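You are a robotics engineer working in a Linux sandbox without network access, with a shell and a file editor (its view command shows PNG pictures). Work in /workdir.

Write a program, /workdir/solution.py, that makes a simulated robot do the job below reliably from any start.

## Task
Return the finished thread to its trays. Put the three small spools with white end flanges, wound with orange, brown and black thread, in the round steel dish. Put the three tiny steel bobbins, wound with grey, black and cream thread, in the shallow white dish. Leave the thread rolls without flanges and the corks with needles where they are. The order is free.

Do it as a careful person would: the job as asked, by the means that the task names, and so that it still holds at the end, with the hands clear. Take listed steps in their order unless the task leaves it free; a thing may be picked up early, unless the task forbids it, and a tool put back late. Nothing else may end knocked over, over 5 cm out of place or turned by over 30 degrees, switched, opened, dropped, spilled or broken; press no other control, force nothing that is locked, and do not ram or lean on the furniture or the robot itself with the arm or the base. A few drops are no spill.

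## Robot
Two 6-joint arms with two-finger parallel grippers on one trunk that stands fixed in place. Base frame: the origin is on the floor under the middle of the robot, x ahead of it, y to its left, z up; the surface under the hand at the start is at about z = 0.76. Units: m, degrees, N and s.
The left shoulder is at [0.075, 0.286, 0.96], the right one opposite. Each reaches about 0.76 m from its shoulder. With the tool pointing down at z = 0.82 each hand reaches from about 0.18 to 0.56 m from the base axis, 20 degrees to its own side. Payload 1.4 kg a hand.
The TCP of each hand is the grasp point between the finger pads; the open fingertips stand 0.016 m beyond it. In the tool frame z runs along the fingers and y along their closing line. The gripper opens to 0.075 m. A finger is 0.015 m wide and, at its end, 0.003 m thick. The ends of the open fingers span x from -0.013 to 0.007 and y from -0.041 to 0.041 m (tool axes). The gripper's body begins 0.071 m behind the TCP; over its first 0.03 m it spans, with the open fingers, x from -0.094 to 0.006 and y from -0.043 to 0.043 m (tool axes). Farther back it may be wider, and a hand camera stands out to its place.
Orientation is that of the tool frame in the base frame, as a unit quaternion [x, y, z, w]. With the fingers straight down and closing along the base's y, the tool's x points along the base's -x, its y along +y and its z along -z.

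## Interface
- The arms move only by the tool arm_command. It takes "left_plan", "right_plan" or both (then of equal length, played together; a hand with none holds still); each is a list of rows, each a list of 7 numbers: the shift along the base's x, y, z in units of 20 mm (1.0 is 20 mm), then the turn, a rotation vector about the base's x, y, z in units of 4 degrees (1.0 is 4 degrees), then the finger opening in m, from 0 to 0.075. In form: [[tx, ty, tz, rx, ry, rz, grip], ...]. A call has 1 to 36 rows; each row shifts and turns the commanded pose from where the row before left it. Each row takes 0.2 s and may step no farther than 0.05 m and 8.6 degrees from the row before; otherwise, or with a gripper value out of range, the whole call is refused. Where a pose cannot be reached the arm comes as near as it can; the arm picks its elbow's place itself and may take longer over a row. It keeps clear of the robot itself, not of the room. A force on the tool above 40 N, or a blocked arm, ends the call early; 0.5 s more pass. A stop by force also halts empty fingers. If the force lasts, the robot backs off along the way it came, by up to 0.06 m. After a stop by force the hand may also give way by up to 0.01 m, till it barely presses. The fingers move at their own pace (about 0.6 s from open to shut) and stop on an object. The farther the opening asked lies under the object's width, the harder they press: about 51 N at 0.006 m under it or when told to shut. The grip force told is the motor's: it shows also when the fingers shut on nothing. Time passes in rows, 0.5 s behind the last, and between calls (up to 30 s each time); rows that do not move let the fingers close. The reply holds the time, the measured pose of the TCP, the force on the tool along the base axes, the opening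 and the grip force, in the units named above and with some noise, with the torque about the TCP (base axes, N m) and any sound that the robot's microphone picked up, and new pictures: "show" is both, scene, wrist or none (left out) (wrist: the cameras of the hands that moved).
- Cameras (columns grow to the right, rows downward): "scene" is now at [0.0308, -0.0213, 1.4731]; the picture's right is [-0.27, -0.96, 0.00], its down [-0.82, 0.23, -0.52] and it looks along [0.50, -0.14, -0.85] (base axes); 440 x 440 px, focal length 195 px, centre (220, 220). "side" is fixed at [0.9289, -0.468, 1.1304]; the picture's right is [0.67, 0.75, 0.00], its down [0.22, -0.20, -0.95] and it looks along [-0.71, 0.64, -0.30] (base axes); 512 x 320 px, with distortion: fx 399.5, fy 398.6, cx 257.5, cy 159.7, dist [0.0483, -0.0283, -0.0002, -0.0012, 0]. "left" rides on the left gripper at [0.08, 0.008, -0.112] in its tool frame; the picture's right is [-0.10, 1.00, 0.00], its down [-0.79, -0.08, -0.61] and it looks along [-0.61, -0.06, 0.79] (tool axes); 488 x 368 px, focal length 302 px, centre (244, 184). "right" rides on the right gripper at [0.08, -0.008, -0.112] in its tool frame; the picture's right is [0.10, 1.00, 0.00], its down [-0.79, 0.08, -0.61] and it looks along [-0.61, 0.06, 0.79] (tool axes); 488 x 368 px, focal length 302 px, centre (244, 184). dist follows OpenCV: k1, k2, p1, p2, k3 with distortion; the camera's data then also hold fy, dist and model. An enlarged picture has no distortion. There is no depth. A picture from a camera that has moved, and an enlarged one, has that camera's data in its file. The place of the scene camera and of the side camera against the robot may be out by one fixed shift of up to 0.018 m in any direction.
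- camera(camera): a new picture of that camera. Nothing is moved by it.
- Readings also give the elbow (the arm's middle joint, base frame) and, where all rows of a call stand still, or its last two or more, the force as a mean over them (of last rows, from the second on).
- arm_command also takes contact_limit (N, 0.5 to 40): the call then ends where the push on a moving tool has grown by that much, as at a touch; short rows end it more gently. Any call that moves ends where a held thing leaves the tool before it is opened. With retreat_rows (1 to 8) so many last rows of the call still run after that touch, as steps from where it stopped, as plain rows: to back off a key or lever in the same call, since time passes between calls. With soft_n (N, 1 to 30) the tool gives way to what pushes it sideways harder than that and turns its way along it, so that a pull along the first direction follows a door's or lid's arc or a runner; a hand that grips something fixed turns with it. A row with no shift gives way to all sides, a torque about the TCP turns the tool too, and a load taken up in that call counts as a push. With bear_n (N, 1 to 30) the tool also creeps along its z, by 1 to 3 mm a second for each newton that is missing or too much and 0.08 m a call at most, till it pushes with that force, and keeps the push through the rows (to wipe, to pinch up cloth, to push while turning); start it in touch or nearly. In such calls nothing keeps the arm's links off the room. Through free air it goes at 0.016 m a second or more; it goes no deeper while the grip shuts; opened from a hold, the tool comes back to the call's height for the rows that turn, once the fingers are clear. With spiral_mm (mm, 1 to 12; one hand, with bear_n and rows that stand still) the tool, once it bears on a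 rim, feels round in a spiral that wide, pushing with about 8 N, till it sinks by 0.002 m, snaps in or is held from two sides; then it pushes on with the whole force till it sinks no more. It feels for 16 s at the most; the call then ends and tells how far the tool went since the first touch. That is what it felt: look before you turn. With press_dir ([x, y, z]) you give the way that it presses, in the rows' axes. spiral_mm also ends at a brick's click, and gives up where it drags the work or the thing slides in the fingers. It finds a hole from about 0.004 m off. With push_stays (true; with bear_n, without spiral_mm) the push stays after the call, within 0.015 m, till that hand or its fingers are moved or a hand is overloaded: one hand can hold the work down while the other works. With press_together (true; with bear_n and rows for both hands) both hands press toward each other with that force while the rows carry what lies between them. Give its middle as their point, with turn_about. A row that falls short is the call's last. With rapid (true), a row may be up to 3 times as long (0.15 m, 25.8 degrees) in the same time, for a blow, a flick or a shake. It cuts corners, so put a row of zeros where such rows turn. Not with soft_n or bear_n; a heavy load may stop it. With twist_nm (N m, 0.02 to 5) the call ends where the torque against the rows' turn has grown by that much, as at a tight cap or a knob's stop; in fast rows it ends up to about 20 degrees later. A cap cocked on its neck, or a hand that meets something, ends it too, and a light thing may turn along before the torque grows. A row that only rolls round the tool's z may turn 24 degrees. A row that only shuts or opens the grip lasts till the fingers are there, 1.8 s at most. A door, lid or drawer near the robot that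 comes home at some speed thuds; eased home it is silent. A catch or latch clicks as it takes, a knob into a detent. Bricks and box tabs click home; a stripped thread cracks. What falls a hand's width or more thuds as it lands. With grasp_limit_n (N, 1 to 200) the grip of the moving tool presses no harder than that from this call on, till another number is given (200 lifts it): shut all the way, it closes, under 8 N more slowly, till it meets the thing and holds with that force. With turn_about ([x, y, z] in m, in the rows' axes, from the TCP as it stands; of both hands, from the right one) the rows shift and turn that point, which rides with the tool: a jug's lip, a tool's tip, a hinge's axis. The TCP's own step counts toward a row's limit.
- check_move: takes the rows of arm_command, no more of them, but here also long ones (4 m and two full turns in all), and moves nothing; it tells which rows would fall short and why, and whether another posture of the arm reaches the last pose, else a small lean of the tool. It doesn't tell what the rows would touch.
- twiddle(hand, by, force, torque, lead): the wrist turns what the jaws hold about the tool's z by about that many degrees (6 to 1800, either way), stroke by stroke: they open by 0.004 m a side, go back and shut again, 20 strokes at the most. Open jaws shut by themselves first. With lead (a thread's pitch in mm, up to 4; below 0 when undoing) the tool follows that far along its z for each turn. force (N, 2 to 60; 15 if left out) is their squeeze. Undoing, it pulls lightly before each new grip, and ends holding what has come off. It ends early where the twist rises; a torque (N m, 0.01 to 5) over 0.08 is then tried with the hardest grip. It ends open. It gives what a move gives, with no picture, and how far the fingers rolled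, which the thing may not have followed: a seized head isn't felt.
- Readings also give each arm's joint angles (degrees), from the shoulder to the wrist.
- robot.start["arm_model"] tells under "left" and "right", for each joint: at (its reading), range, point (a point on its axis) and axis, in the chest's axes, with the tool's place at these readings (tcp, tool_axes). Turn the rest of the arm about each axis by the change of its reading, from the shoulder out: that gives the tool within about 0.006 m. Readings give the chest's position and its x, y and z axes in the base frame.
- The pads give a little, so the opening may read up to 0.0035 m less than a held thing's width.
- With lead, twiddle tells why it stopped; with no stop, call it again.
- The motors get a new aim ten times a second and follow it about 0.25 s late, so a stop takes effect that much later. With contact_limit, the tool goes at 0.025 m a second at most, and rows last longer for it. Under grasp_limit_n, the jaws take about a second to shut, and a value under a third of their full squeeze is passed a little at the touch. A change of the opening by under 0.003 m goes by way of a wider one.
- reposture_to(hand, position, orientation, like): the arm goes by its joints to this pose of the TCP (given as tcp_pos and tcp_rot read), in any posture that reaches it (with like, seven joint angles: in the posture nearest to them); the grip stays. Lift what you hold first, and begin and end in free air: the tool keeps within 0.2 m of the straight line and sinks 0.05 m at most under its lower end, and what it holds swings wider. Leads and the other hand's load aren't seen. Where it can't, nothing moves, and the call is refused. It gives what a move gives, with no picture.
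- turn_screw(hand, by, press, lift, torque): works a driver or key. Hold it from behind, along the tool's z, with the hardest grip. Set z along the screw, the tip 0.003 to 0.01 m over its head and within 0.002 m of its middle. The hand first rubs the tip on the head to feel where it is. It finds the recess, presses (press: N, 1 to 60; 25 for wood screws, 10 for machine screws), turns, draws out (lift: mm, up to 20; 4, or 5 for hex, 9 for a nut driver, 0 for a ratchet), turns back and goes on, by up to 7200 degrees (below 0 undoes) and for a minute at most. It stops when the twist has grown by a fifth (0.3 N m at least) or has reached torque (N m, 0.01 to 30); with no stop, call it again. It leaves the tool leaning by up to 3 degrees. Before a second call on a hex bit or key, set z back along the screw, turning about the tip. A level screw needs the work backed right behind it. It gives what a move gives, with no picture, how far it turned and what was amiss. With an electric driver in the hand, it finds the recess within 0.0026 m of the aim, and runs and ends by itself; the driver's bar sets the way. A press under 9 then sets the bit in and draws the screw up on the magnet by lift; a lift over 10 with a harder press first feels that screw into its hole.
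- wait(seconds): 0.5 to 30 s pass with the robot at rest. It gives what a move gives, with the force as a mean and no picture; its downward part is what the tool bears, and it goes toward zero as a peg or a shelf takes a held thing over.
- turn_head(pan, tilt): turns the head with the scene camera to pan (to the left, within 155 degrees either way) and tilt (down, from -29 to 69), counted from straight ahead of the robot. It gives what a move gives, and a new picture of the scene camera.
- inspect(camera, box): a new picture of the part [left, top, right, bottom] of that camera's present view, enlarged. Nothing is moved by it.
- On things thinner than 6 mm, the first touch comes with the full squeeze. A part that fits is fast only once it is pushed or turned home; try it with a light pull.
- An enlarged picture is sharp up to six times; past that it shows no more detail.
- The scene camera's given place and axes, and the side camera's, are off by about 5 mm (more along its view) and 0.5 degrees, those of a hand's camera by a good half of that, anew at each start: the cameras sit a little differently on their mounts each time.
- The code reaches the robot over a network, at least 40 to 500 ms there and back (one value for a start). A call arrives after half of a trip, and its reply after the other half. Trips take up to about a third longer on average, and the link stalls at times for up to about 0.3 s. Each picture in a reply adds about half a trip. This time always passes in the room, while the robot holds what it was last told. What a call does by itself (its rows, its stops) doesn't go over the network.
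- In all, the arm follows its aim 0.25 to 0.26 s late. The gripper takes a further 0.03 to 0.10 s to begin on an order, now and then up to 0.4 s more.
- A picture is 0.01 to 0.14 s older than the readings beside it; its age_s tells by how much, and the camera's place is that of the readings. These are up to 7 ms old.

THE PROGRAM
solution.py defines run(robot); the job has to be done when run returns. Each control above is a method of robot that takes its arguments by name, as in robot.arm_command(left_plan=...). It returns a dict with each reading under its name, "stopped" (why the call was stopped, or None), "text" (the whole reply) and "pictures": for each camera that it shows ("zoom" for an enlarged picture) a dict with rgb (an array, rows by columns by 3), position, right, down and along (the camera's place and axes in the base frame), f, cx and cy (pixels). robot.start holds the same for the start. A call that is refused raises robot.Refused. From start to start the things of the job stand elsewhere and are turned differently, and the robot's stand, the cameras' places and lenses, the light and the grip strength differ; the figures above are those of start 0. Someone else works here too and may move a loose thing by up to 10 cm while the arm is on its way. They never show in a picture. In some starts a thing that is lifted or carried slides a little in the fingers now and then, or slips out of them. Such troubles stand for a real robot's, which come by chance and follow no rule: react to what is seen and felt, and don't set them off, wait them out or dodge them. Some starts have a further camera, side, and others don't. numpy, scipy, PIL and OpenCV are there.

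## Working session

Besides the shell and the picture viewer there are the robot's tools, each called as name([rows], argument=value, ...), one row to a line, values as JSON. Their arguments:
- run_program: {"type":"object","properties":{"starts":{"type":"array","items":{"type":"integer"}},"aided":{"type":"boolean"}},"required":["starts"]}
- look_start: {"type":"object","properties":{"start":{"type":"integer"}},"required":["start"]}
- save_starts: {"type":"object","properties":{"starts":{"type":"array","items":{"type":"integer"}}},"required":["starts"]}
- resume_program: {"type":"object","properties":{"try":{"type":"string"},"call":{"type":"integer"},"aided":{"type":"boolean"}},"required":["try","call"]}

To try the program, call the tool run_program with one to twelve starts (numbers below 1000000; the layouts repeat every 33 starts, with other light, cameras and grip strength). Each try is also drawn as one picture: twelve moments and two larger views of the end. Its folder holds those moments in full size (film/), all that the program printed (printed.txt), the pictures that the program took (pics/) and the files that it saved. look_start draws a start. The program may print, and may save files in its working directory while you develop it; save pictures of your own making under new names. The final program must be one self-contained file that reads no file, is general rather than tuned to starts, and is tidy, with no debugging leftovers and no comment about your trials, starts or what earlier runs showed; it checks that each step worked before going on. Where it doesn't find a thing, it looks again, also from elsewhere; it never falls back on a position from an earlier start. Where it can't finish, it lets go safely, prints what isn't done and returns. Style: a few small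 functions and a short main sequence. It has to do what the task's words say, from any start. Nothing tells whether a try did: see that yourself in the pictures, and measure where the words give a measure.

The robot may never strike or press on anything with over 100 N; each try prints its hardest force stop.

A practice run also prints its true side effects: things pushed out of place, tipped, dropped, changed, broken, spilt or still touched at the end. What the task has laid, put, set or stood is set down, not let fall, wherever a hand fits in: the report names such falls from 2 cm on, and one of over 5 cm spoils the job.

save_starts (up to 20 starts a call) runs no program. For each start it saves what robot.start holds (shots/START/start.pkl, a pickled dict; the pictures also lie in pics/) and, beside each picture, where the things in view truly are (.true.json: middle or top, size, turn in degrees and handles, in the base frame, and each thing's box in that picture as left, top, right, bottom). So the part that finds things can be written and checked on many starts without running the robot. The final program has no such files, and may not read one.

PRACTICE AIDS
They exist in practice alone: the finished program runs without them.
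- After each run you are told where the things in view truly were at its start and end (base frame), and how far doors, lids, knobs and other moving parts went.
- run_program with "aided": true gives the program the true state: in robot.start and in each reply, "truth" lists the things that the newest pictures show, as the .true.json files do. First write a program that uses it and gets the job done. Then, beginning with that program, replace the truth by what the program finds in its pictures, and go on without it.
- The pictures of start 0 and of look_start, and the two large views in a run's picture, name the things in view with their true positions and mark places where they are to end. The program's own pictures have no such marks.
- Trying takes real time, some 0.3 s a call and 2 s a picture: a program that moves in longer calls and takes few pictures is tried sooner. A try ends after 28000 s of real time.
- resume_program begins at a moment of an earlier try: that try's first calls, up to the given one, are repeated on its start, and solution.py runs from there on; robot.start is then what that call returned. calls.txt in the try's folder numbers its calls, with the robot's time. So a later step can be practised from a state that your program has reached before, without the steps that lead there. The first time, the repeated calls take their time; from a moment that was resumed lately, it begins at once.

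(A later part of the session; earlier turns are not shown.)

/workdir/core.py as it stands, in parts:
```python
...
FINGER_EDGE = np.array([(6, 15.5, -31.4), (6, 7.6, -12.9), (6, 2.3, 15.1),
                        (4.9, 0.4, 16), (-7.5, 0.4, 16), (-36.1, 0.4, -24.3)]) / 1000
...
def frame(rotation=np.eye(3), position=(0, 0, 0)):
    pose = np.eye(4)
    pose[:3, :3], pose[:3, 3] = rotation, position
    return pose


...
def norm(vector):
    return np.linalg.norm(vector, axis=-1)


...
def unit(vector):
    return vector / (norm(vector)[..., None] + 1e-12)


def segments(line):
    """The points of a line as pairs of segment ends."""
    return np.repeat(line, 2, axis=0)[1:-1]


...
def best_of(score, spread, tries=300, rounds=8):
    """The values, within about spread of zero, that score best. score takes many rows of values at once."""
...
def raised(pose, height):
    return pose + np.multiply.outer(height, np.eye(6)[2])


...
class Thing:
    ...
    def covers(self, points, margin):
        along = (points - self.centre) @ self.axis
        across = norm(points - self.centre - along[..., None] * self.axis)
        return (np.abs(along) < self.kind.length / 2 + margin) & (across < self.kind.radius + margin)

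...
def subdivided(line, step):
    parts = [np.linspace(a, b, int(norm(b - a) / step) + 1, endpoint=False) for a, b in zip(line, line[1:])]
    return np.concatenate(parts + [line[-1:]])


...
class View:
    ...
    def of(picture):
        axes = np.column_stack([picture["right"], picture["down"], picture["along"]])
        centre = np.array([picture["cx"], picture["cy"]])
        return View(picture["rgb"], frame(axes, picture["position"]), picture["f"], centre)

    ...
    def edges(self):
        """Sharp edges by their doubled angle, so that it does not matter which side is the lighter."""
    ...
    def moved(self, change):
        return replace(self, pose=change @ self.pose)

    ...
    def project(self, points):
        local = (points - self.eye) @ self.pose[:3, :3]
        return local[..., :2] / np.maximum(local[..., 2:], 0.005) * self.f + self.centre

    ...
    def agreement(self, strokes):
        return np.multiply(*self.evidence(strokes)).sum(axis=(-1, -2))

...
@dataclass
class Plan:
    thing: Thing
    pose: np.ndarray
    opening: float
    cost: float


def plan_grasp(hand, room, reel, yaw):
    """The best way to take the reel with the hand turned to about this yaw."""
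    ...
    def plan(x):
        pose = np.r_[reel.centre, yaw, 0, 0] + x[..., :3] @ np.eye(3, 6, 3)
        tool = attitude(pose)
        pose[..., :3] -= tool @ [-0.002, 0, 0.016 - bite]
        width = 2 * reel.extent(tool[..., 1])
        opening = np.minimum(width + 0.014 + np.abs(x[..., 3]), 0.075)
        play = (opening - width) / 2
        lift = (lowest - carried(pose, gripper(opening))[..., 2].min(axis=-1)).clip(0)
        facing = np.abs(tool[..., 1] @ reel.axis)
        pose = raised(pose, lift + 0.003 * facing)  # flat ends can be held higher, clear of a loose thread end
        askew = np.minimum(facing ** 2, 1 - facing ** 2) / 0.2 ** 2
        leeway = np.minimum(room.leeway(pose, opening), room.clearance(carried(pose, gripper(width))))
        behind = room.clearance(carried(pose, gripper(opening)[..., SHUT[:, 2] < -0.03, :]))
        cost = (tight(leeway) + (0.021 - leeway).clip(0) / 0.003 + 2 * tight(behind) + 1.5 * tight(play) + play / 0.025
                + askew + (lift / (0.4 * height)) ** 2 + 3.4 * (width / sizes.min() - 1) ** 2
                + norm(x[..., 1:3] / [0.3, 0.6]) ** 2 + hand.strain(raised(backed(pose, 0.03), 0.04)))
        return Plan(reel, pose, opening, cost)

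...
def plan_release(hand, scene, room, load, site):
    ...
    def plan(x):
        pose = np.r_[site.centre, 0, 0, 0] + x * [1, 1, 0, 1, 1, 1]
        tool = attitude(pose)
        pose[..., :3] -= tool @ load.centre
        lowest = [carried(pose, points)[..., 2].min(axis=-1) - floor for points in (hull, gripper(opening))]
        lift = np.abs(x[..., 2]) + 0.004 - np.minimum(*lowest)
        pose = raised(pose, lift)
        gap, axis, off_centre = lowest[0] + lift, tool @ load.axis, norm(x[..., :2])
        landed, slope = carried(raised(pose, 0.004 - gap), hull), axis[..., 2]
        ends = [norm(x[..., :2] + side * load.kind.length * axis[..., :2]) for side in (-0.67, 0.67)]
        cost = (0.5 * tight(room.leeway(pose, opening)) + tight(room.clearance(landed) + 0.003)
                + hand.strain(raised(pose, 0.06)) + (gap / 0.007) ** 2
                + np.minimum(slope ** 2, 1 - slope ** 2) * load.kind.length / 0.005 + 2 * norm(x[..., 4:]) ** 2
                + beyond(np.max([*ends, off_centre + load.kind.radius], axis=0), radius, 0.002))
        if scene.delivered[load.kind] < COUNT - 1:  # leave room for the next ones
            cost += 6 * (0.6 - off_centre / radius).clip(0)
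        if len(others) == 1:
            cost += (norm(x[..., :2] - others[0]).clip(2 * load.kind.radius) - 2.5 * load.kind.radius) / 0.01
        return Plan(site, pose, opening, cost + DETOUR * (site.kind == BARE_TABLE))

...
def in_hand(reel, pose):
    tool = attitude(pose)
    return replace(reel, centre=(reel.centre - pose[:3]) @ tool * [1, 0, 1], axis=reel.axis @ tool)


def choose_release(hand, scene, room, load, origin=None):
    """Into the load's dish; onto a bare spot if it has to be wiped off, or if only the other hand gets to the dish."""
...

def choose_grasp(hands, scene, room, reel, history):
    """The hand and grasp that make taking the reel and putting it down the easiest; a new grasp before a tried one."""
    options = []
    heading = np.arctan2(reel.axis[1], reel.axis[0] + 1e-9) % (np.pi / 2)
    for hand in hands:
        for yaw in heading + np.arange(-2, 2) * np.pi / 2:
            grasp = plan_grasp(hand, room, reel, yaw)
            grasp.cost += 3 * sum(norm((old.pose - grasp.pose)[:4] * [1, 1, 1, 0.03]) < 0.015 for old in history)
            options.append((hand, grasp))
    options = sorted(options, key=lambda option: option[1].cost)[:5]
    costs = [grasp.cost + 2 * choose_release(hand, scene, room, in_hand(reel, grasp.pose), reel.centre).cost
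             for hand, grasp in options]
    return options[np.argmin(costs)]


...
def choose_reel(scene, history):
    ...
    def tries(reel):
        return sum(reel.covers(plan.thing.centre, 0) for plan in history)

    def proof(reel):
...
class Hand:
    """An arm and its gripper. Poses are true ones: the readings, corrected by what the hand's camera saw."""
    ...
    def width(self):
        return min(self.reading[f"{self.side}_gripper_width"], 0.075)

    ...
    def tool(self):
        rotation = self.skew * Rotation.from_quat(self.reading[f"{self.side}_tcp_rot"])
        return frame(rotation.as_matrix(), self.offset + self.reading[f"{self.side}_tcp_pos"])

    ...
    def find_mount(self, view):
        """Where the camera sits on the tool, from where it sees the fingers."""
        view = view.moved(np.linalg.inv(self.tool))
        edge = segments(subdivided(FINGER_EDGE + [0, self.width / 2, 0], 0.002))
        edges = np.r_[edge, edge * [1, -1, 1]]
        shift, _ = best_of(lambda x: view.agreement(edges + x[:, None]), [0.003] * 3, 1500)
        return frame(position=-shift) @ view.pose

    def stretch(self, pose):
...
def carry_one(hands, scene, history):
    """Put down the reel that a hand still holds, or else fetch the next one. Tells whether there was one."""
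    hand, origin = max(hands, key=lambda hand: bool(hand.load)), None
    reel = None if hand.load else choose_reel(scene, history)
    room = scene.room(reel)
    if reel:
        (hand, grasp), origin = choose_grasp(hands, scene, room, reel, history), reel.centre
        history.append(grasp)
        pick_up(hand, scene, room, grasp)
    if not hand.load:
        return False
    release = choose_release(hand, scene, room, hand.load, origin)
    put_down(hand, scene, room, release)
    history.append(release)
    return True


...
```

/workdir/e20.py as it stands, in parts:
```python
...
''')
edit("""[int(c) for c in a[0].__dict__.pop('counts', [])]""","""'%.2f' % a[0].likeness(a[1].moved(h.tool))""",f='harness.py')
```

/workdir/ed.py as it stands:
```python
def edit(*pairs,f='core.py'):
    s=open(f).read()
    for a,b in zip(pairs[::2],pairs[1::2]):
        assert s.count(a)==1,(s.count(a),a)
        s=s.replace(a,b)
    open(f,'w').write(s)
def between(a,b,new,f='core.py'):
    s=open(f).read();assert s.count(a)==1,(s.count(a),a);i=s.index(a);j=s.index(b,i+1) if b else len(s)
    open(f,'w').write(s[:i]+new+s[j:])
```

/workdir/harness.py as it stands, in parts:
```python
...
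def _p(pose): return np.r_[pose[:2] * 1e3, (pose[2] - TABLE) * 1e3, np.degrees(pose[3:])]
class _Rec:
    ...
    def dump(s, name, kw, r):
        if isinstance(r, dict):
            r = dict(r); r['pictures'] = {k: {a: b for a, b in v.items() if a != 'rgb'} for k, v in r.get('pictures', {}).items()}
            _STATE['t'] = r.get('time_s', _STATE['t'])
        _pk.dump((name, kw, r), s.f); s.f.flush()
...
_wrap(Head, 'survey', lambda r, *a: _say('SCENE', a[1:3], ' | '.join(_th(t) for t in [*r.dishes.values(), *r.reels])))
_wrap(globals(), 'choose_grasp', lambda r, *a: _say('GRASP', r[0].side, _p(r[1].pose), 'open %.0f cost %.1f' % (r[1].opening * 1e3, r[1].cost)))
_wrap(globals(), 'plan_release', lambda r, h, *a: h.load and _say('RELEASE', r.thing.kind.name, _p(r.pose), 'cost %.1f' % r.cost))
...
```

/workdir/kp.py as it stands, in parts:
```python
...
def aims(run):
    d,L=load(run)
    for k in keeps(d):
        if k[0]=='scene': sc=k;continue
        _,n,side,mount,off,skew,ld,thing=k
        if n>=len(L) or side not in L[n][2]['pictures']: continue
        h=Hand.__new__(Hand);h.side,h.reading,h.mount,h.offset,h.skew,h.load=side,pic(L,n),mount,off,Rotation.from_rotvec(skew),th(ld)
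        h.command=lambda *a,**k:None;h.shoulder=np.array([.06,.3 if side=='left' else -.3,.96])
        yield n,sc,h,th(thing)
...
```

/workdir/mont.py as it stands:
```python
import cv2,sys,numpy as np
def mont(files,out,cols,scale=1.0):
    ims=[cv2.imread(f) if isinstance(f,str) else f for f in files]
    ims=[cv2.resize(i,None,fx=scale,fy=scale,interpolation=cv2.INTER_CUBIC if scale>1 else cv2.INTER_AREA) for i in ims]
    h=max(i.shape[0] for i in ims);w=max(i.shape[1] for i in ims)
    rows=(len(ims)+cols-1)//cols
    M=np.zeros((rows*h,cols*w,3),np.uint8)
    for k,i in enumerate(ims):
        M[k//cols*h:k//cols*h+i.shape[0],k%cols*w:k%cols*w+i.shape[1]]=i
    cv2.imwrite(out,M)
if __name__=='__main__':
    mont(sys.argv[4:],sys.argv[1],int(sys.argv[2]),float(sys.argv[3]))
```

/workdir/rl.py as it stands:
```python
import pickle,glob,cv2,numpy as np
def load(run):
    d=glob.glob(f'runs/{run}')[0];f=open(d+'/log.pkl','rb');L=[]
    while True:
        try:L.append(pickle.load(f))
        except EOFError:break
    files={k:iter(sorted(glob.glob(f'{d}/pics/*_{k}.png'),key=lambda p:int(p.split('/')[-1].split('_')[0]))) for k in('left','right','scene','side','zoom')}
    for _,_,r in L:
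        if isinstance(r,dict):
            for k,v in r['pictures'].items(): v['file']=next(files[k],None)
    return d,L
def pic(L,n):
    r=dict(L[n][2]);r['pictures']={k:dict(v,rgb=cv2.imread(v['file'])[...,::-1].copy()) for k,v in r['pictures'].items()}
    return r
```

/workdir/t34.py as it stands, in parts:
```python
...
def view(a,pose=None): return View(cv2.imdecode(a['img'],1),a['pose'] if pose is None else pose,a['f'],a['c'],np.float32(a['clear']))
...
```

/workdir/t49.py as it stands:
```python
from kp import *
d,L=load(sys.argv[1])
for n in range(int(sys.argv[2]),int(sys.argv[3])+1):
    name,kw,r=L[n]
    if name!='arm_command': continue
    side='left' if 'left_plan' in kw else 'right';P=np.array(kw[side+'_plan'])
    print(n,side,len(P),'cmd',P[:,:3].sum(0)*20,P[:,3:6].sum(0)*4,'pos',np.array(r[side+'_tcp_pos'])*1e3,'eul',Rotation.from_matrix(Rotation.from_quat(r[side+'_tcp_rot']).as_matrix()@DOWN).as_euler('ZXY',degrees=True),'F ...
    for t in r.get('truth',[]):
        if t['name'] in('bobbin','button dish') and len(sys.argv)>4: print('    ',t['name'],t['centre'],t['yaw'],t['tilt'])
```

```bash
cd /workdir; grep -v SCENE runs/051_start453055/dev.txt | awk '/GRASP/{n++} n>=4' | grep -E "GRASP|look|fit bobbin|shift z(1|2)[0-9] |grip 0.0|TROUBLE" | cut -c1-140 | head -90
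```

```text
[153 325s] GRASP left [413.1 -91.2  18.9  -3.6   0.2 -21.8] open 37 cost 7.4
[156 354s]   look 0.73 off [ 18.4  18.1 -13.1] skew [ 3.1  0.8 -0.9] at [415.9 -90.1  91.3  -3.3   0.3 -22.4]
[156 354s]   fit bobbin [-0.4  0.3  0.1] 0.70 0.67
[158 360s]   look 0.64 off [ 18.9  19.1 -13.6] skew [ 3.   0.7 -0.8] at [411.5 -87.1  56.7  -3.6   0.3 -22. ]
[158 360s]   fit bobbin [-0.3  0.4  0.1] 0.85 0.75
[161 368s]   look 0.55 off [ 19.1  19.1 -14. ] skew [ 3.1  0.5 -0.7] at [412.5 -90.4  30.4  -3.5   0.4 -22. ]
[161 368s]   fit bobbin [-0.5  0.4 -0. ] 0.72 0.65
[162 374s]   shift z19 [0.7 0.4 0.1] F [2.2, -3.8, -0.3]
[162 374s]   shift z19 [0.7 0.4 0.1] F [2.2, -3.8, -0.3]
[163 377s] TROUBLE the fingers are empty
[183 392s] GRASP right [533.3 -98.6  25.1 -85.9   1.9  13.6] open 26 cost 5.5
[186 421s]   look 0.68 off [7.7 5.2 4.9] skew [ 1.8 -0.8 -2. ] at [538.1 -92.6 103.5 -87.7   2.7  15.3]
[186 421s]   fit bobbin [-0.  -0.4  0. ] 0.61 0.43
[188 427s]   look 0.65 off [7.3 6.1 5.2] skew [ 2.  -1.  -1.9] at [532.2 -97.1  63.2 -85.8   2.   13.9]
[188 427s]   fit bobbin [0.3 0.3 0. ] 0.52 0.37
[191 434s]   look 0.65 off [6.9 6.4 5.1] skew [ 2.  -1.1 -1.8] at [533.6 -98.9  51.8 -85.9   2.   13.9]
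[191 434s]   fit bobbin [ 0.3 -0.5 -0. ] 0.60 0.35
[195 446s]   shift z25 [-1.6 -1.  -2.1] F [-2.2, -0.6, 0.8]
[196 449s]   shift z25 [ 1.3 -0.2  2.7] F [-0.7, 0.4, 0.7]
[197 452s]   grip 0.0 -> 11.1 [535.3 -99.1  28.3 -85.8   2.2  14. ]
[215 488s]   grip 0.0 -> 0.3 [545.9 100.1  95.9 -76.4  36.6   9.6]
[234 501s] GRASP left [495.1 -88.5  24.7 -72.4   2.4 -30.6] open 30 cost 2.7
[237 530s]   look 0.52 off [ 16.4   8.1 -13.5] skew [ 2.5  0.1 -0.6] at [488.9 -99.4  92.1 -72.6   2.  -30.7]
[237 530s]   fit bobbin [ 1.8 -1.6 -0.3] 0.84 0.65
[239 537s]   look 0.40 off [ 15.8   7.6 -13.5] skew [ 2.5  0.1 -0.6] at [494.1 -91.2  61.8 -72.6   2.2 -30.7]
[239 537s]   fit bobbin [ 0.3  2.3 -0.1] 0.90 0.85
[241 544s]   look 0.35 off [ 14.7   6.8 -13.8] skew [ 2.3  0.  -0.5] at [493.6 -88.3  48.4 -72.4   2.4 -30.8]
[241 544s]   fit bobbin [ 0.1  2.8 -0.1] 0.82 0.80
[244 556s]   shift z25 [1.2 0.3 1.6] F [-3.5, 2.5, 1.1]
[245 559s]   shift z25 [-0.8  1.8 -6.3] F [3.0, -2.6, -0.4]
[246 562s]   grip 0.0 -> 10.6 [494.4 -87.   18.4 -72.5   2.4 -31. ]
[263 599s]   grip 0.0 -> 0.0 [ 586.6  146.4  101.7 -128.2   12.8    9.2]
[282 612s] GRASP left [419.4 -86.1  18.9 -81.4  -0.2 -21.1] open 35 cost 8.6
[285 642s]   look 0.53 off [ 14.2   7.8 -12.7] skew [ 2.4  0.  -0.8] at [418.3 -85.   90.2 -81.7  -0.2 -21. ]
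[285 642s]   fit bobbin [-0.3 -0.3  0.1] 0.81 0.73
[287 648s]   look 0.45 off [ 14.5   8.3 -12.8] skew [ 2.3  0.1 -1. ] at [419.6 -86.2  60.8 -81.6  -0.1 -21.3]
[287 648s]   fit bobbin [-0.2 -0.2  0.1] 0.81 0.78
[290 657s]   look 0.39 off [ 15.1   9.1 -13.6] skew [ 2.4  0.2 -0.8] at [419.  -86.1  33.  -81.6  -0.4 -21.2]
[290 657s]   fit bobbin [-0.1 -0.4  0.1] 0.83 0.69
[292 666s]   shift z19 [-0.5  0.4  1.2] F [-0.7, 2.0, -0.2]
[292 666s]   shift z19 [-0.5  0.4  1.2] F [-0.7, 2.0, -0.2]
[293 669s] TROUBLE the fingers are empty
[313 685s] GRASP left [ 422.1  -90.2   20.1 -149.2    4.9   -2.8] open 37 cost 9.5
[317 718s]   look 0.63 off [ 10.1   9.4 -13.4] skew [ 2.3  0.9 -1. ] at [ 415.7  -88.    92.2 -149.4    4.7   -3.5]
[317 718s]   fit bobbin [0.2 0.3 0.1] 0.83 0.77
[319 724s]   look 0.62 off [  8.9   9.  -14. ] skew [ 2.4  0.8 -1.3] at [ 419.3  -87.5   57.7 -149.5    5.1   -2.7]
[319 724s]   fit bobbin [0.2 0.2 0.2] 0.80 0.74
[322 733s]   look 0.54 off [ 10.7  10.1 -12.5] skew [ 2.7  2.2 -1.1] at [ 424.   -88.5   37.1 -149.1    3.9   -3.5]
[322 733s]   fit bobbin [-0.6 -0.1  0.3] 0.78 0.72
[324 742s]   shift z20 [-0.2 -0.7  1.2] F [0.2, -0.2, -0.2]
[324 742s]   shift z20 [-0.2 -0.7  1.2] F [0.2, -0.2, -0.2]
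[325 745s] TROUBLE the fingers are empty
[346 763s] GRASP left [413.6 -92.3  18.9  -1.    0.2 -21.8] open 35 cost 9.9
[349 789s]   look 0.74 off [ 19.1  18.7 -13. ] skew [ 3.3  0.9 -0.7] at [422.  -82.3  88.2  -0.6   0.7 -23.1]
[349 789s]   fit bobbin [-0.1 -0.1  0.2] 0.79 0.71
[351 795s]   look 0.72 off [ 19.7  19.4 -13.6] skew [ 3.1  0.7 -0.8] at [414.4 -91.6  61.7  -0.9   0.2 -22.4]
[351 795s]   fit bobbin [-0.2 -0.1 -0. ] 0.82 0.75
[354 803s]   look 0.58 off [ 18.6  18.8 -14.2] skew [ 3.2  0.7 -0.9] at [411.9 -92.8  28.2  -1.    0.3 -22.3]
[354 803s]   fit bobbin [-0.3 -0.1 -0.1] 0.81 0.76
[356 810s]   shift z19 [ 0.9 -0.8 -0.6] F [5.8, -8.9, -0.5]
[356 810s]   shift z19 [ 0.9 -0.8 -0.6] F [5.8, -8.9, -0.5]
[357 814s] TROUBLE the fingers are empty
[377 828s] GRASP left [ 424.9  -87.3   18.7 -116.5   -0.   -27.1] open 36 cost 8.8
[380 859s]   look 0.46 off [ 11.3   6.8 -13. ] skew [ 1.9  0.3 -0.9] at [ 416.   -97.7   88.2 -116.5    0.7  -28.1]
[380 859s]   fit bobbin [1.2 0.3 0.1] 0.58 0.43
[382 867s]   look 0.41 off [ 10.3   5.6 -12.8] skew [ 1.7  0.5 -0.9] at [ 425.1  -91.3   64.1 -116.8    0.4  -27.7]
[382 867s]   fit bobbin [1.4 0.2 0.2] 0.62 0.57
[385 877s]   look 0.25 off [  8.9   5.4 -13. ] skew [ 1.7  0.5 -0.9] at [ 425.8  -87.    33.1 -116.7    0.2  -27.6]
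[385 877s]   fit bobbin [0.6 0.5 0.2] 0.66 0.64
[388 888s]   shift z19 [ 0.4 -1.4  0.7] F [1.5, -1.4, 0.3]
[388 888s]   shift z19 [ 0.4 -1.4  0.7] F [1.5, -1.4, 0.3]
[389 891s] TROUBLE the fingers are empty
```

```bash
cd /workdir && grep -v SCENE runs/051_start316075/dev.txt | awk '/GRASP/{n++} n>=4' | grep -E "GRASP|look|fit bobbin|shift z(1|2)[0-9] |grip 0.0|TROUBLE" | cut -c1-140 | head -60; grep SCENE runs/051_start453055/dev.txt | sed -n '1p;5p' | cut -c1-500
```

```text
[152 347s] GRASP left [386.8 -26.   18.5 -57.9   0.8  -3.8] open 39 cost 5.6
[155 378s]   look 0.63 off [  1.4  13.1 -14.3] skew [2.2 3.3 2.3] at [384.4 -26.7  86.4 -57.3   1.8  -1.9]
[155 378s]   fit bobbin [-0.1  0.1 -0. ] 0.61 0.48
[157 384s]   look 0.56 off [  0.9  13.  -15.2] skew [2.1 3.1 2.4] at [384.4 -26.3  54.4 -57.8   1.   -3.7]
[157 384s]   fit bobbin [-0.1 -0.3  0. ] 0.23 0.17
[157 384s] TROUBLE the bobbin is not where it was
[177 403s] GRASP left [471.4 -49.3  24.5 -85.9   1.2 -27.9] open 29 cost 5.4
[180 434s]   look 0.44 off [ -2.    7.2 -14.7] skew [2.  4.4 1.4] at [467.2 -54.8  92.6 -86.9  -0.4 -27.8]
[180 434s]   fit bobbin [0.4 0.  0.1] 0.84 0.48
[182 441s]   look 0.37 off [ -2.3   6.9 -15. ] skew [1.9 4.5 1.2] at [469.2 -49.4  61.8 -86.2   1.  -27.7]
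[182 441s]   fit bobbin [0.1 0.  0.1] 0.80 0.62
[185 451s]   look 0.30 off [ -1.6   7.  -14.9] skew [1.7 4.4 1.2] at [470.4 -48.8  45.1 -86.3   1.3 -27.9]
[185 451s]   fit bobbin [ 0.  -1.2 -0.1] 0.82 0.62
[189 466s]   shift z25 [ 0.6 -0.3 -1.2] F [1.5, -2.4, 0.7]
[189 466s]   shift z25 [ 0.6 -0.3 -1.2] F [1.5, -2.4, 0.7]
[190 468s]   grip 0.0 -> 11.0 [471.6 -49.5  22.9 -86.1   1.5 -28.3]
[204 505s]   grip 0.0 -> 0.3 [ 532.   179.3   96.4 -117.2    1.    -0.2]
[223 520s] GRASP left [435.2 -47.6  25.1 -75.1  -2.9 -24.7] open 29 cost 1.2
[226 552s]   look 0.52 off [ -0.6   7.9 -14.9] skew [1.9 4.3 1.4] at [437.7 -46.8  96.2 -75.   -2.5 -24.6]
[226 552s]   fit bobbin [ 0.  -2.1 -0.1] 0.82 0.68
[228 559s]   look 0.43 off [  0.1   8.8 -15.1] skew [1.9 4.2 1.4] at [436.9 -47.3  64.3 -75.2  -2.8 -24.5]
[228 559s]   fit bobbin [ 0.2 -2.5  0.1] 0.82 0.64
[230 566s]   look 0.39 off [  0.3   9.7 -15.2] skew [1.8 4.1 1.4] at [437.4 -48.6  49.  -75.1  -2.8 -24.8]
[230 566s]   fit bobbin [ 0.2  2.1 -0.1] 0.79 0.71
[234 581s]   shift z25 [-0.3  0.1 -1.7] F [0.6, 0.2, 0.7]
[234 581s]   shift z25 [-0.3  0.1 -1.7] F [0.6, 0.2, 0.7]
[235 583s]   grip 0.0 -> 10.4 [434.9 -47.4  23.5 -75.1  -2.9 -24.5]
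[243 608s] TROUBLE the fingers are empty
[263 624s] GRASP left [386.9 -25.9  18.3 -57.   -0.   -3.9] open 39 cost 8.2
[266 657s]   look 0.63 off [  0.7  11.8 -14.4] skew [2.3 3.3 2.2] at [387.5 -24.4  89.8 -56.4   0.9  -3.8]
[266 657s]   fit bobbin [-0.1 -0.2  0.1] 0.67 0.61
[268 663s]   look 0.57 off [  1.3  12.7 -14.6] skew [2.3 3.3 2.1] at [387.3 -25.3  58.4 -57.2   0.2  -3.8]
[268 663s]   fit bobbin [ 0.  -0.2  0. ] 0.68 0.56
[270 670s]   look 0.54 off [  2.   13.8 -14.5] skew [2.2 3.2 2.2] at [387.3 -25.1  31.  -57.3   0.2  -3.9]
[270 670s]   fit bobbin [ 0.4 -0.4 -0.1] 0.62 0.56
[271 676s]   shift z18 [ 0.9 -0.3  2.2] F [0.1, 1.2, -0.4]
[272 679s]   shift z18 [-0.2  0.7 -2.6] F [2.8, -1.8, 0.1]
[273 682s]   grip 0.0 -> 19.7 [386.7 -25.4  16.4 -57.3   0.2  -3.9]
[289 720s]   grip 0.0 -> 0.1 [ 529.8  145.1   99.8 -116.2    2.9    1.5]
[20 15s] SCENE (40, 58) st[460.8 139.1  21. ]U 0.73 | wh[597.2 118.9  12. ]U 0.77 | sp[467.3   5.7  17. ]174/0 18.07 | sp[388.6   4.6  17. ]174/0 13.51 | sp[532.5  11.   17. ]175/0 11.05 | bo[497.9 -95.9  10.4]15/0 12.87 | bo[533.7 -97.8  10.4]4/0 11.70 | bo[419.8 -91.4   5.5]U 8.39
[183 392s] SCENE (40, 58) st[460.8 139.1  21. ]U 0.76 | wh[597.2 118.9  12. ]U 0.74 | sp[490.4 128.3  31. ]18/0 26.96 | sp[426.9 124.1  31. ]108/0 13.06 | sp[464.2 174.6  31. ]86/0 12.49 | bo[497.9 -96.   10.4]14/0 15.50 | bo[533.6 -97.8  10.4]4/0 12.73 | bo[420.5 -92.4   5.5]U 8.85
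```

```bash
cd /workdir && cat > t98.py <<'E'
from kp import *
ims=[]
for a in sys.argv[1:]:
    run,side,ns=a.split(':');d,L=load(run)
    class R: pass
    r=R();r.start=pic(L,0);h=Hand(r,side)
    nominal=View.of(r.start['pictures'][side]).moved(np.linalg.inv(h.tool))
    print(run,'mount shift',(h.mount[:3,3]-nominal.eye)*1e3,'f',nominal.f)
    for n in map(int,ns.split(',')):
        h.reading=pic(L,n);v=replace(View.of(h.reading['pictures'][side]),pose=h.mount)
        print('  ',n,(h.find_mount(View.of(h.reading['pictures'][side]))[:3,3]-nominal.eye)*1e3)
        im=cv2.resize(np.uint8(255*(v.rgb[...,::-1]/255)**.6),None,fx=1.1,fy=1.1)
        e=subdivided(FINGER_EDGE+[0,h.width/2,0],.002)
        for p in v.project(np.r_[e,e*[1,-1,1]]):cv2.circle(im,tuple(int(x) for x in p*1.1),1,(0,0,255),-1)
        ims.append(im)
mont(ims,'v/a.png',3,1)
E
python3 t98.py 051_start453055:left:0,161,290 051_start316075:left:0,230,270
```

```text
051_start453055 mount shift [-2.  -2.8  4. ] f 301.7
   0 [-2.  -2.8  4. ]
   161 [-2.4 -1.6  6. ]
   290 [-1.9  1.3  5.6]
051_start316075 mount shift [-2.  -2.6  1.6] f 301.7
   0 [-2.  -2.6  1.6]
   230 [-6.6 -0.6  8.4]
   270 [-6.5 -0.7  8.8]
```

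View /workdir/v/a.png

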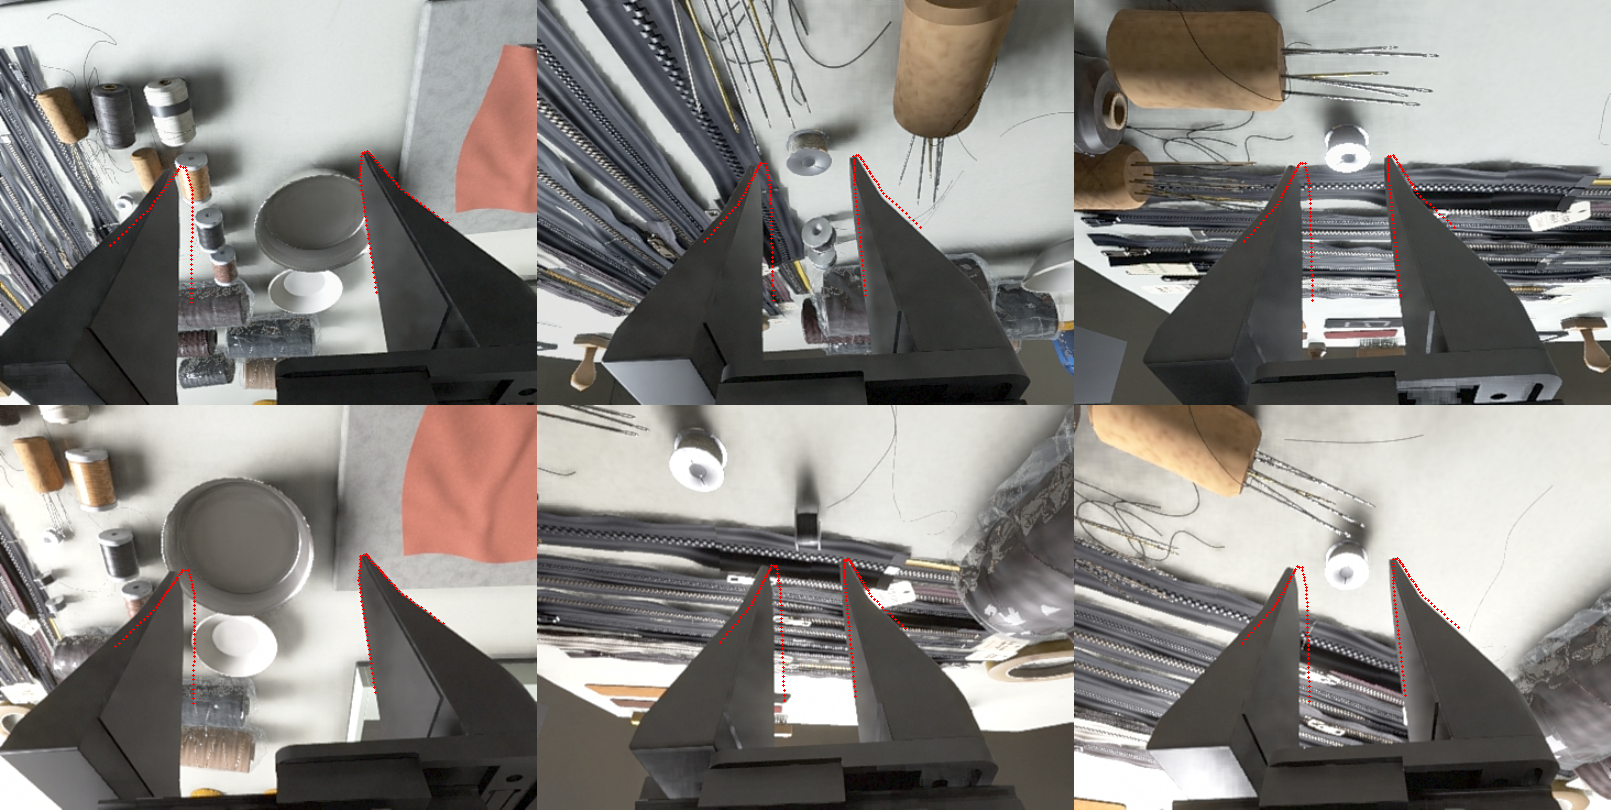

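```bash
cd /workdir && cat > t99.py <<'E'
from kp import *
import glob,os
cv2.setNumThreads(1)
def starts():
    seen=set()
    for f in sorted(glob.glob('shots/*/start.pkl')):
        s=int(f.split('/')[1]);seen.add(s);yield s,pickle.load(open(f,'rb'))
    for f in sorted(glob.glob('runs/*/log.pkl')):
        run=f.split('/')[1];s=int(run.split('start')[1])
        if s in seen: continue
        r=pickle.load(open(f,'rb'))[2]
        if r.get('time_s',1)>0: continue
        seen.add(s)
        for k in('left','right'): r['pictures'][k]['rgb']=cv2.imread(f'runs/{run}/pics/000_{k}.png')[...,::-1].copy()
        yield s,r
out=[]
for s,r in starts():
    for side in('left','right'):
        tool=frame(Rotation.from_quat(r[side+'_tcp_rot']).as_matrix(),r[side+'_tcp_pos'])
        v=View.of(r['pictures'][side]).moved(np.linalg.inv(tool));w=min(r[side+'_gripper_width'],.075)
        edge=segments(subdivided(FINGER_EDGE+[0,w/2,0],.002));edges=np.r_[edge,edge*[1,-1,1]]
        old,so=best_of(lambda x:v.agreement(edges+x[:,None]),[.003]*3,1500)
        ray=unit(edges.mean(0)-v.eye)
        ref,sr=max(((lambda b:(b[0]+d*ray,b[1]))(best_of(lambda x:v.agreement(edges+d*ray+x[:,None]),[.003]*3,800,7)) for d in np.arange(-.016,.017,.004)),key=lambda b:b[1])
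        out.append((s,side,v.rgb,v.pose,v.f,v.centre,w,ref,sr,old,so))
        if norm(ref-old)>.0012 or sr<.5: print(s,side,old*1e3,'%.2f'%so,ref*1e3,'%.2f'%sr,flush=True)
pickle.dump(out,open('/tmp/mounts.pkl','wb'))
A=np.array([o[7]@o[3][:3,:3] for o in out])*1e3;print(len(out),A.mean(0),A.std(0),np.abs(A).max(0),np.percentile([o[8] for o in out],[0,1,5,50,100]).round(2).tolist())
E
time python3 t99.py
```

```text
316075 left [ 2.   2.6 -1.6] 0.63 [ 7.   0.5 -9.8] 1.11
453055 left [ 2.   2.8 -4. ] 0.59 [  7.3   0.6 -14. ] 0.91
250 [ 0.2  0.3 -0.8] [1.9 1.8 3.6] [ 5.5  5.3 15.5] [0.6, 0.63, 0.68, 0.88, 1.19]
real	3m55.389s
user	3m48.466s
sys	0m2.369s
```

```bash
cd /workdir && cat > t100.py <<'E'
from kp import *
cv2.setNumThreads(1)
out=pickle.load(open('/tmp/mounts.pkl','rb'));rng=np.random.default_rng(int(sys.argv[1]))
def A(v,edges): 
    x,_=best_of(lambda x:v.agreement(edges+(x@v.pose[:3,:3].T)[:,None]),[.004,.004,.009],4000,12);return x@v.pose[:3,:3].T
def B(v,edges):
    def fit(depth):
        guess=depth*v.pose[:3,2]
        x,s=best_of(lambda x:v.agreement(edges+guess+x[:,None]),[.003]*3,800);return s,*(guess+x)
    return np.array(max(map(fit,np.linspace(-.018,.018,7)))[1:])
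def C(v,edges):
    def score(x):
        return np.min([v.agreement(e+(x@v.pose[:3,:3].T)[:,None]) for e in np.split(edges,2)],axis=0)
    x,_=best_of(score,[.004,.004,.009],4000,12);return x@v.pose[:3,:3].T
res={f:[] for f in(A,B,C)};T={f:0 for f in res}
for s,side,rgb,pose,f,c,w,ref,sr,old,so in out[int(sys.argv[1])::2]:
    true=pose[:3,:3]@(rng.uniform(-1,1,3)*[.007,.007,.02])
    v=View(rgb,frame(position=true-ref)@pose,f,c)
    edge=segments(subdivided(FINGER_EDGE+[0,w/2,0],.002));edges=np.r_[edge,edge*[1,-1,1]]
    for g in res:
        t=time.time();res[g].append(norm(g(v,edges)-true)*1e3);T[g]+=time.time()-t
for g in res: print(g.__name__,np.sort(res[g])[-8:],np.median(res[g]).round(2),T[g]/len(res[g]))
E
python3 t100.py 0 & python3 t100.py 1; wait
```

```text
A [0.1 0.1 0.1 0.1 0.1 0.1 0.1 0.2] 0.04 0.9473898124694824
B [0.1 0.1 0.1 0.1 0.1 0.1 0.2 0.2] 0.04 0.661868860244751
C [2.1 2.2 2.3 2.3 2.5 2.6 2.7 3.1] 0.49 0.7368588695526123
A [0.1 0.1 0.1 0.1 0.1 0.1 0.1 0.2] 0.04 0.9631269760131836
B [0.1 0.1 0.1 0.1 0.1 0.1 0.1 0.2] 0.04 0.6554996719360352
C [1.  1.  1.1 1.1 1.2 1.2 1.2 1.5] 0.32 0.7381569747924804
```

```bash
cd /workdir && awk '/^\[23[5-9]|^\[24[0-5]/' runs/051_start316075/dev.txt | cut -c1-120; python3 t93.py 51 | head -8; python3 t49.py 051_start453055 206 215 | cut -c1-150; cat > e32.py <<'E'
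from ed import edit
edit('''        edges = np.r_[edge, edge * [1, -1, 1]]
        shift, _ = best_of(lambda x: view.agreement(edges + x[:, None]), [0.003] * 3, 1500)
        return frame(position=-shift) @ view.pose
''','''        edges, axes = np.r_[edge, edge * [1, -1, 1]], view.pose[:3, :3].T
        shift, _ = best_of(lambda x: view.agreement(edges - x[:, None] @ axes), [0.004, 0.004, 0.009], 4000, 12)
        return view.pose @ frame(position=shift)
''',
'''class Plan:
    thing: Thing
''','''class Plan:
    hand: "Hand"
    thing: Thing
''',
'return Plan(reel, pose','return Plan(hand, reel, pose',
'return Plan(site, pose','return Plan(hand, site, pose',
'''    """The hand and grasp that make taking the reel and putting it down the easiest; a new grasp before a tried one."""
    options = []
    heading = np.arctan2(reel.axis[1], reel.axis[0] + 1e-9) % (np.pi / 2)
    for hand in hands:
        for yaw in heading + np.arange(-2, 2) * np.pi / 2:
            grasp = plan_grasp(hand, room, reel, yaw)
            grasp.cost += 3 * sum(norm((old.pose - grasp.pose)[:4] * [1, 1, 1, 0.03]) < 0.015 for old in history)
            options.append((hand, grasp))
    options = sorted(options, key=lambda option: option[1].cost)[:5]
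    costs = [grasp.cost + 2 * choose_release(hand, scene, room, in_hand(reel, grasp.pose), reel.centre).cost
             for hand, grasp in options]
    return options[np.argmin(costs)]
''','''    """The grasp that makes taking the reel and putting it down the easiest.
    After a miss it is a little deeper, and rather from another side or with the other hand."""
    def effort(grasp):
        alike = sum(norm((old.pose - grasp.pose)[:4] * [1, 1, 1, 0.03]) < 0.015 for old in misses)
        return grasp.cost + 3 * alike + 3 * sum(old.hand is grasp.hand for old in misses)

    def whole_effort(grasp):
        return effort(grasp) + 2 * choose_release(grasp.hand, scene, room, in_hand(reel, grasp.pose), reel.centre).cost

    misses = attempts(reel, history)
    yaws = np.arctan2(reel.axis[1], reel.axis[0] + 1e-9) % (np.pi / 2) + np.arange(-2, 2) * np.pi / 2
    grasps = sorted((plan_grasp(hand, room, reel, yaw) for hand in hands for yaw in yaws), key=effort)
    best = min(grasps[:5], key=whole_effort)
    return replace(best, pose=raised(best.pose, -0.0015 * len(misses)))
''',
'''def choose_grasp(''','''def attempts(reel, history):
    return [plan for plan in history if plan.thing.kind == reel.kind and reel.covers(plan.thing.centre, 0)]


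def choose_grasp(''',
'''        return sum(reel.covers(plan.thing.centre, 0) for plan in history)
''','''        return len(attempts(reel, history))
''',
'''        (hand, grasp), origin = choose_grasp(hands, scene, room, reel, history), reel.centre
''','''        grasp = choose_grasp(hands, scene, room, reel, history)
        hand, origin = grasp.hand, reel.centre
''')
edit("r[0].side, _p(r[1].pose), 'open %.0f cost %.1f' % (r[1].opening * 1e3, r[1].cost)","r.hand.side, _p(r.pose), 'open %.0f cost %.1f' % (r.opening * 1e3, r.cost)",f='harness.py')
E
python3 e32.py; awk 'length>120' core.py
```

```text
[235 583s]   grip 0.0 -> 10.4 [434.9 -47.4  23.5 -75.1  -2.9 -24.5]
[235 583s] RELEASE white dish [546.1 172.5  37.1 -18.6  -0.4 -14.8] cost 0.3
[236 588s]   shift z82 [-0.5  0.  -3.5] F [2.2, -2.9, -0.9]
[239 596s]   fit white dish [-0.8  5.8 -4.1] 0.69 0.49
[241 601s]   fit white dish [-0.4 -1.7  0.4] 0.73 0.33
[242 605s]   shift z62 [-0.4  0.8 -2. ] F [-1.9, 1.2, -0.9]
[243 608s] NOTE stopped in row 8 (left hand): the held thing left the tool; the commanded pose is now the measured one [
[243 608s] TROUBLE the fingers are empty
[244 611s]   shift z64 [-0.9  0.9 -2.6] F [5.2, -2.4, 0.5]
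29
0.9 051_start273284 right off [-20. -17.] [ 34. -48.  39. -10.] 2.1 d [-0.9, 0.0] err [2. 2. 1.] back [-2. -2.  2.]
0.5 051_start213366 right off [-25.  -7.] [ 35. -72.  36.   8.] 2.0 d [0.5, -0.2] err [-0.  1.  0.] back [-3. -3.  2.]
0.4 051_start889480 left off [-5. 20.] [  36. -131.   13.   10.] 0.6 d [-0.3, -0.3] err [2. 0. 2.] back [-3.  0.  2.]
0.4 051_start864110 left off [-4. 18.] [  40. -127.   16.    8.] 0.6 d [-0.3, -0.2] err [-1.  1. -5.] back [-0. -1.  2.]
0.3 051_start260062 right off [ -8. -26.] [ 37. 144. -37.  -1.] 2.0 d [-0.1, 0.3] err [-0.  0. -2.] back [-2. -2.  2.]
0.2 051_start273284 left off [ 8. 16.] [  40. -123.   22.    1.] 0.9 d [0.1, -0.2] err [ 1. -1.  3.] back [-4.  2.  2.]
0.2 051_start864110 left off [-26.   5.] [ 33. -15.  -2. -27.] 0.8 d [-0.1, -0.2] err [-2. -1. -2.] back [-1.  2.  3.]
206 right 3 cmd [0. 0. 0.] [0. 0. 0.] pos [570.1 102.1 791.1] eul [-72.7  36.9   6.4] F [-4.9, -3.1, 0.5] J [35.7, 64.9, 0.0, 60.7, 17.3, 94.7, 104.7]
207 right 1 cmd [0. 0. 3.] [0. 0. 0.] pos [569.6 101.9 791. ] eul [-72.6  36.8   6.4] F [-1.4, -0.8, 0.0] J [35.7, 64.8, 0.0, 60.7, 17.5, 94.7, 104.7]
208 right 1 cmd [0. 0. 3.] [0. 0. 0.] pos [569.3 102.3 791.3] eul [-72.6  36.8   6.4] F [1.8, 1.9, -2.1] J [35.8, 64.8, 0.0, 60.7, 17.5, 94.7, 104.7]
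209 right 1 cmd [0. 0. 3.] [0. 0. 0.] pos [568.6 101.9 790.8] eul [-72.5  36.6   6.2] F [3.3, 2.9, -1.0] J [35.8, 64.8, 0.0, 60.8, 17.7, 94.7, 104.7]
210 right 1 cmd [0. 0. 3.] [0. 0. 0.] pos [567.6 101.2 789.9] eul [-72.4  36.2   6.1] F [3.1, 2.4, -1.9] J [35.8, 64.8, 0.0, 60.7, 18.2, 94.7, 104.7]
211 right 1 cmd [0. 0. 3.] [0. 0. 0.] pos [567.2 100.4 790.8] eul [-72.4  36.    6. ] F [1.6, 1.5, -2.3] J [35.7, 64.6, 0.0, 60.6, 18.6, 94.7, 104.7]
212 right 1 cmd [0. 0. 3.] [0. 0. 0.] pos [566.7 100.4 792.8] eul [-72.3  35.7   5.9] F [4.7, 2.7, -2.1] J [35.8, 64.4, 0.0, 60.4, 19.3, 94.7, 104.7]
213 right 3 cmd [0. 0. 0.] [0. 0. 0.] pos [566.6 100.9 793.2] eul [-72.3  35.8   6. ] F [0.5, 0.6, -2.2] J [35.8, 64.4, 0.0, 60.2, 19.5, 94.8, 104.6]
214 right 15 cmd [-25.7  -6.3  47.4] [-0.  0.  0.] pos [544.9  94.7 849.9] eul [-72.5  36.4   6.2] F [1.8, 0.4, -1.5] J [36.7, 53.1, 0.0, 69.0, 21.4, 
215 right 3 cmd [0. 0. 0.] [0. 0. 0.] pos [545.   94.6 850.1] eul [-72.5  36.4   6.2] F [3.1, 1.8, 0.0] J [36.7, 53.1, 0.0, 69.0, 21.4, 95.2, 105.4]
```

```bash
cd /workdir && cp core.py core_v21.py && cat core.py harness.py > solution.py && cat > t101.py <<'E'
import glob,re,numpy as np,sys
num=lambda s:np.array([float(x) for x in s.split()])
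R=[];F={}
for f in sorted(glob.glob('runs/*/dev.txt')):
    run=f.split('/')[1]
    if run[:3] not in sys.argv[1:]:continue
    o=[];s=[];lk=[]
    for l in open(f):
        m=re.search(r'look (\S+) off \[(.*?)\] skew \[(.*?)\]',l)
        if m: lk.append(float(m[1]));o.append(np.linalg.norm(num(m[2])));s.append(np.linalg.norm(num(m[3])))
        m=re.search(r'fit (\w+).*\] (\S+) \S+$',l)
        if m: F.setdefault(m[1],[]).append((float(m[2]),run[:3]+':'+run[9:],l.split()[0]))
    R.append((max(o),max(s),min(lk),run))
for i in range(3):print([(round(r[i],2).item() if i<2 else r[i],r[3]) for r in sorted(R,key=lambda r:r[i]*(1 if i==2 else -1))[:6]])
for k,v in F.items():print(k,len(v),sorted(v)[:7])
E
python3 t101.py 021 033 034 042 044 051
```

```text
[(34.86, '033_start121314'), (30.81, '051_start453055'), (28.42, '034_start224038'), (26.75, '033_start745092'), (23.06, '042_start392284'), (22.81, '033_start707747')]
[(8.35, '033_start121314'), (8.13, '021_start249788'), (8.0, '042_start392284'), (7.89, '044_start1003'), (6.2, '042_start902988'), (5.58, '051_start208851')]
[(0.22, '034_start780197'), (0.25, '051_start453055'), (0.3, '021_start836053'), (0.3, '033_start333720'), (0.3, '051_start316075'), (0.31, '021_start187396')]
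spool 540 [(0.41, '033:943088', '[25'), (0.42, '021:77390', '[25'), (0.42, '033:943088', '[27'), (0.42, '051:124422', '[24'), (0.43, '033:333720', '[25'), (0.43, '033:463244', '[25'), (0.43, '033:463244', '[27')]
steel 360 [(0.34, '034:143928', '[117'), (0.4, '034:143928', '[119'), (0.42, '051:864110', '[133'), (0.43, '051:124422', '[125'), (0.43, '051:864110', '[135'), (0.45, '044:376078', '[78'), (0.45, '051:124422', '[123')]
bobbin 557 [(0.23, '051:316075', '[157'), (0.3, '042:795234', '[147'), (0.4, '044:961631', '[147'), (0.41, '033:943088', '[149'), (0.43, '044:785485', '[148'), (0.43, '051:208851', '[155'), (0.44, '034:780197', '[146')]
white 358 [(0.41, '044:376078', '[244'), (0.48, '033:249788', '[259'), (0.5, '044:376078', '[246'), (0.57, '042:337716', '[239'), (0.57, '044:733793', '[201'), (0.58, '021:693746', '[158'), (0.58, '021:693746', '[160')]
```

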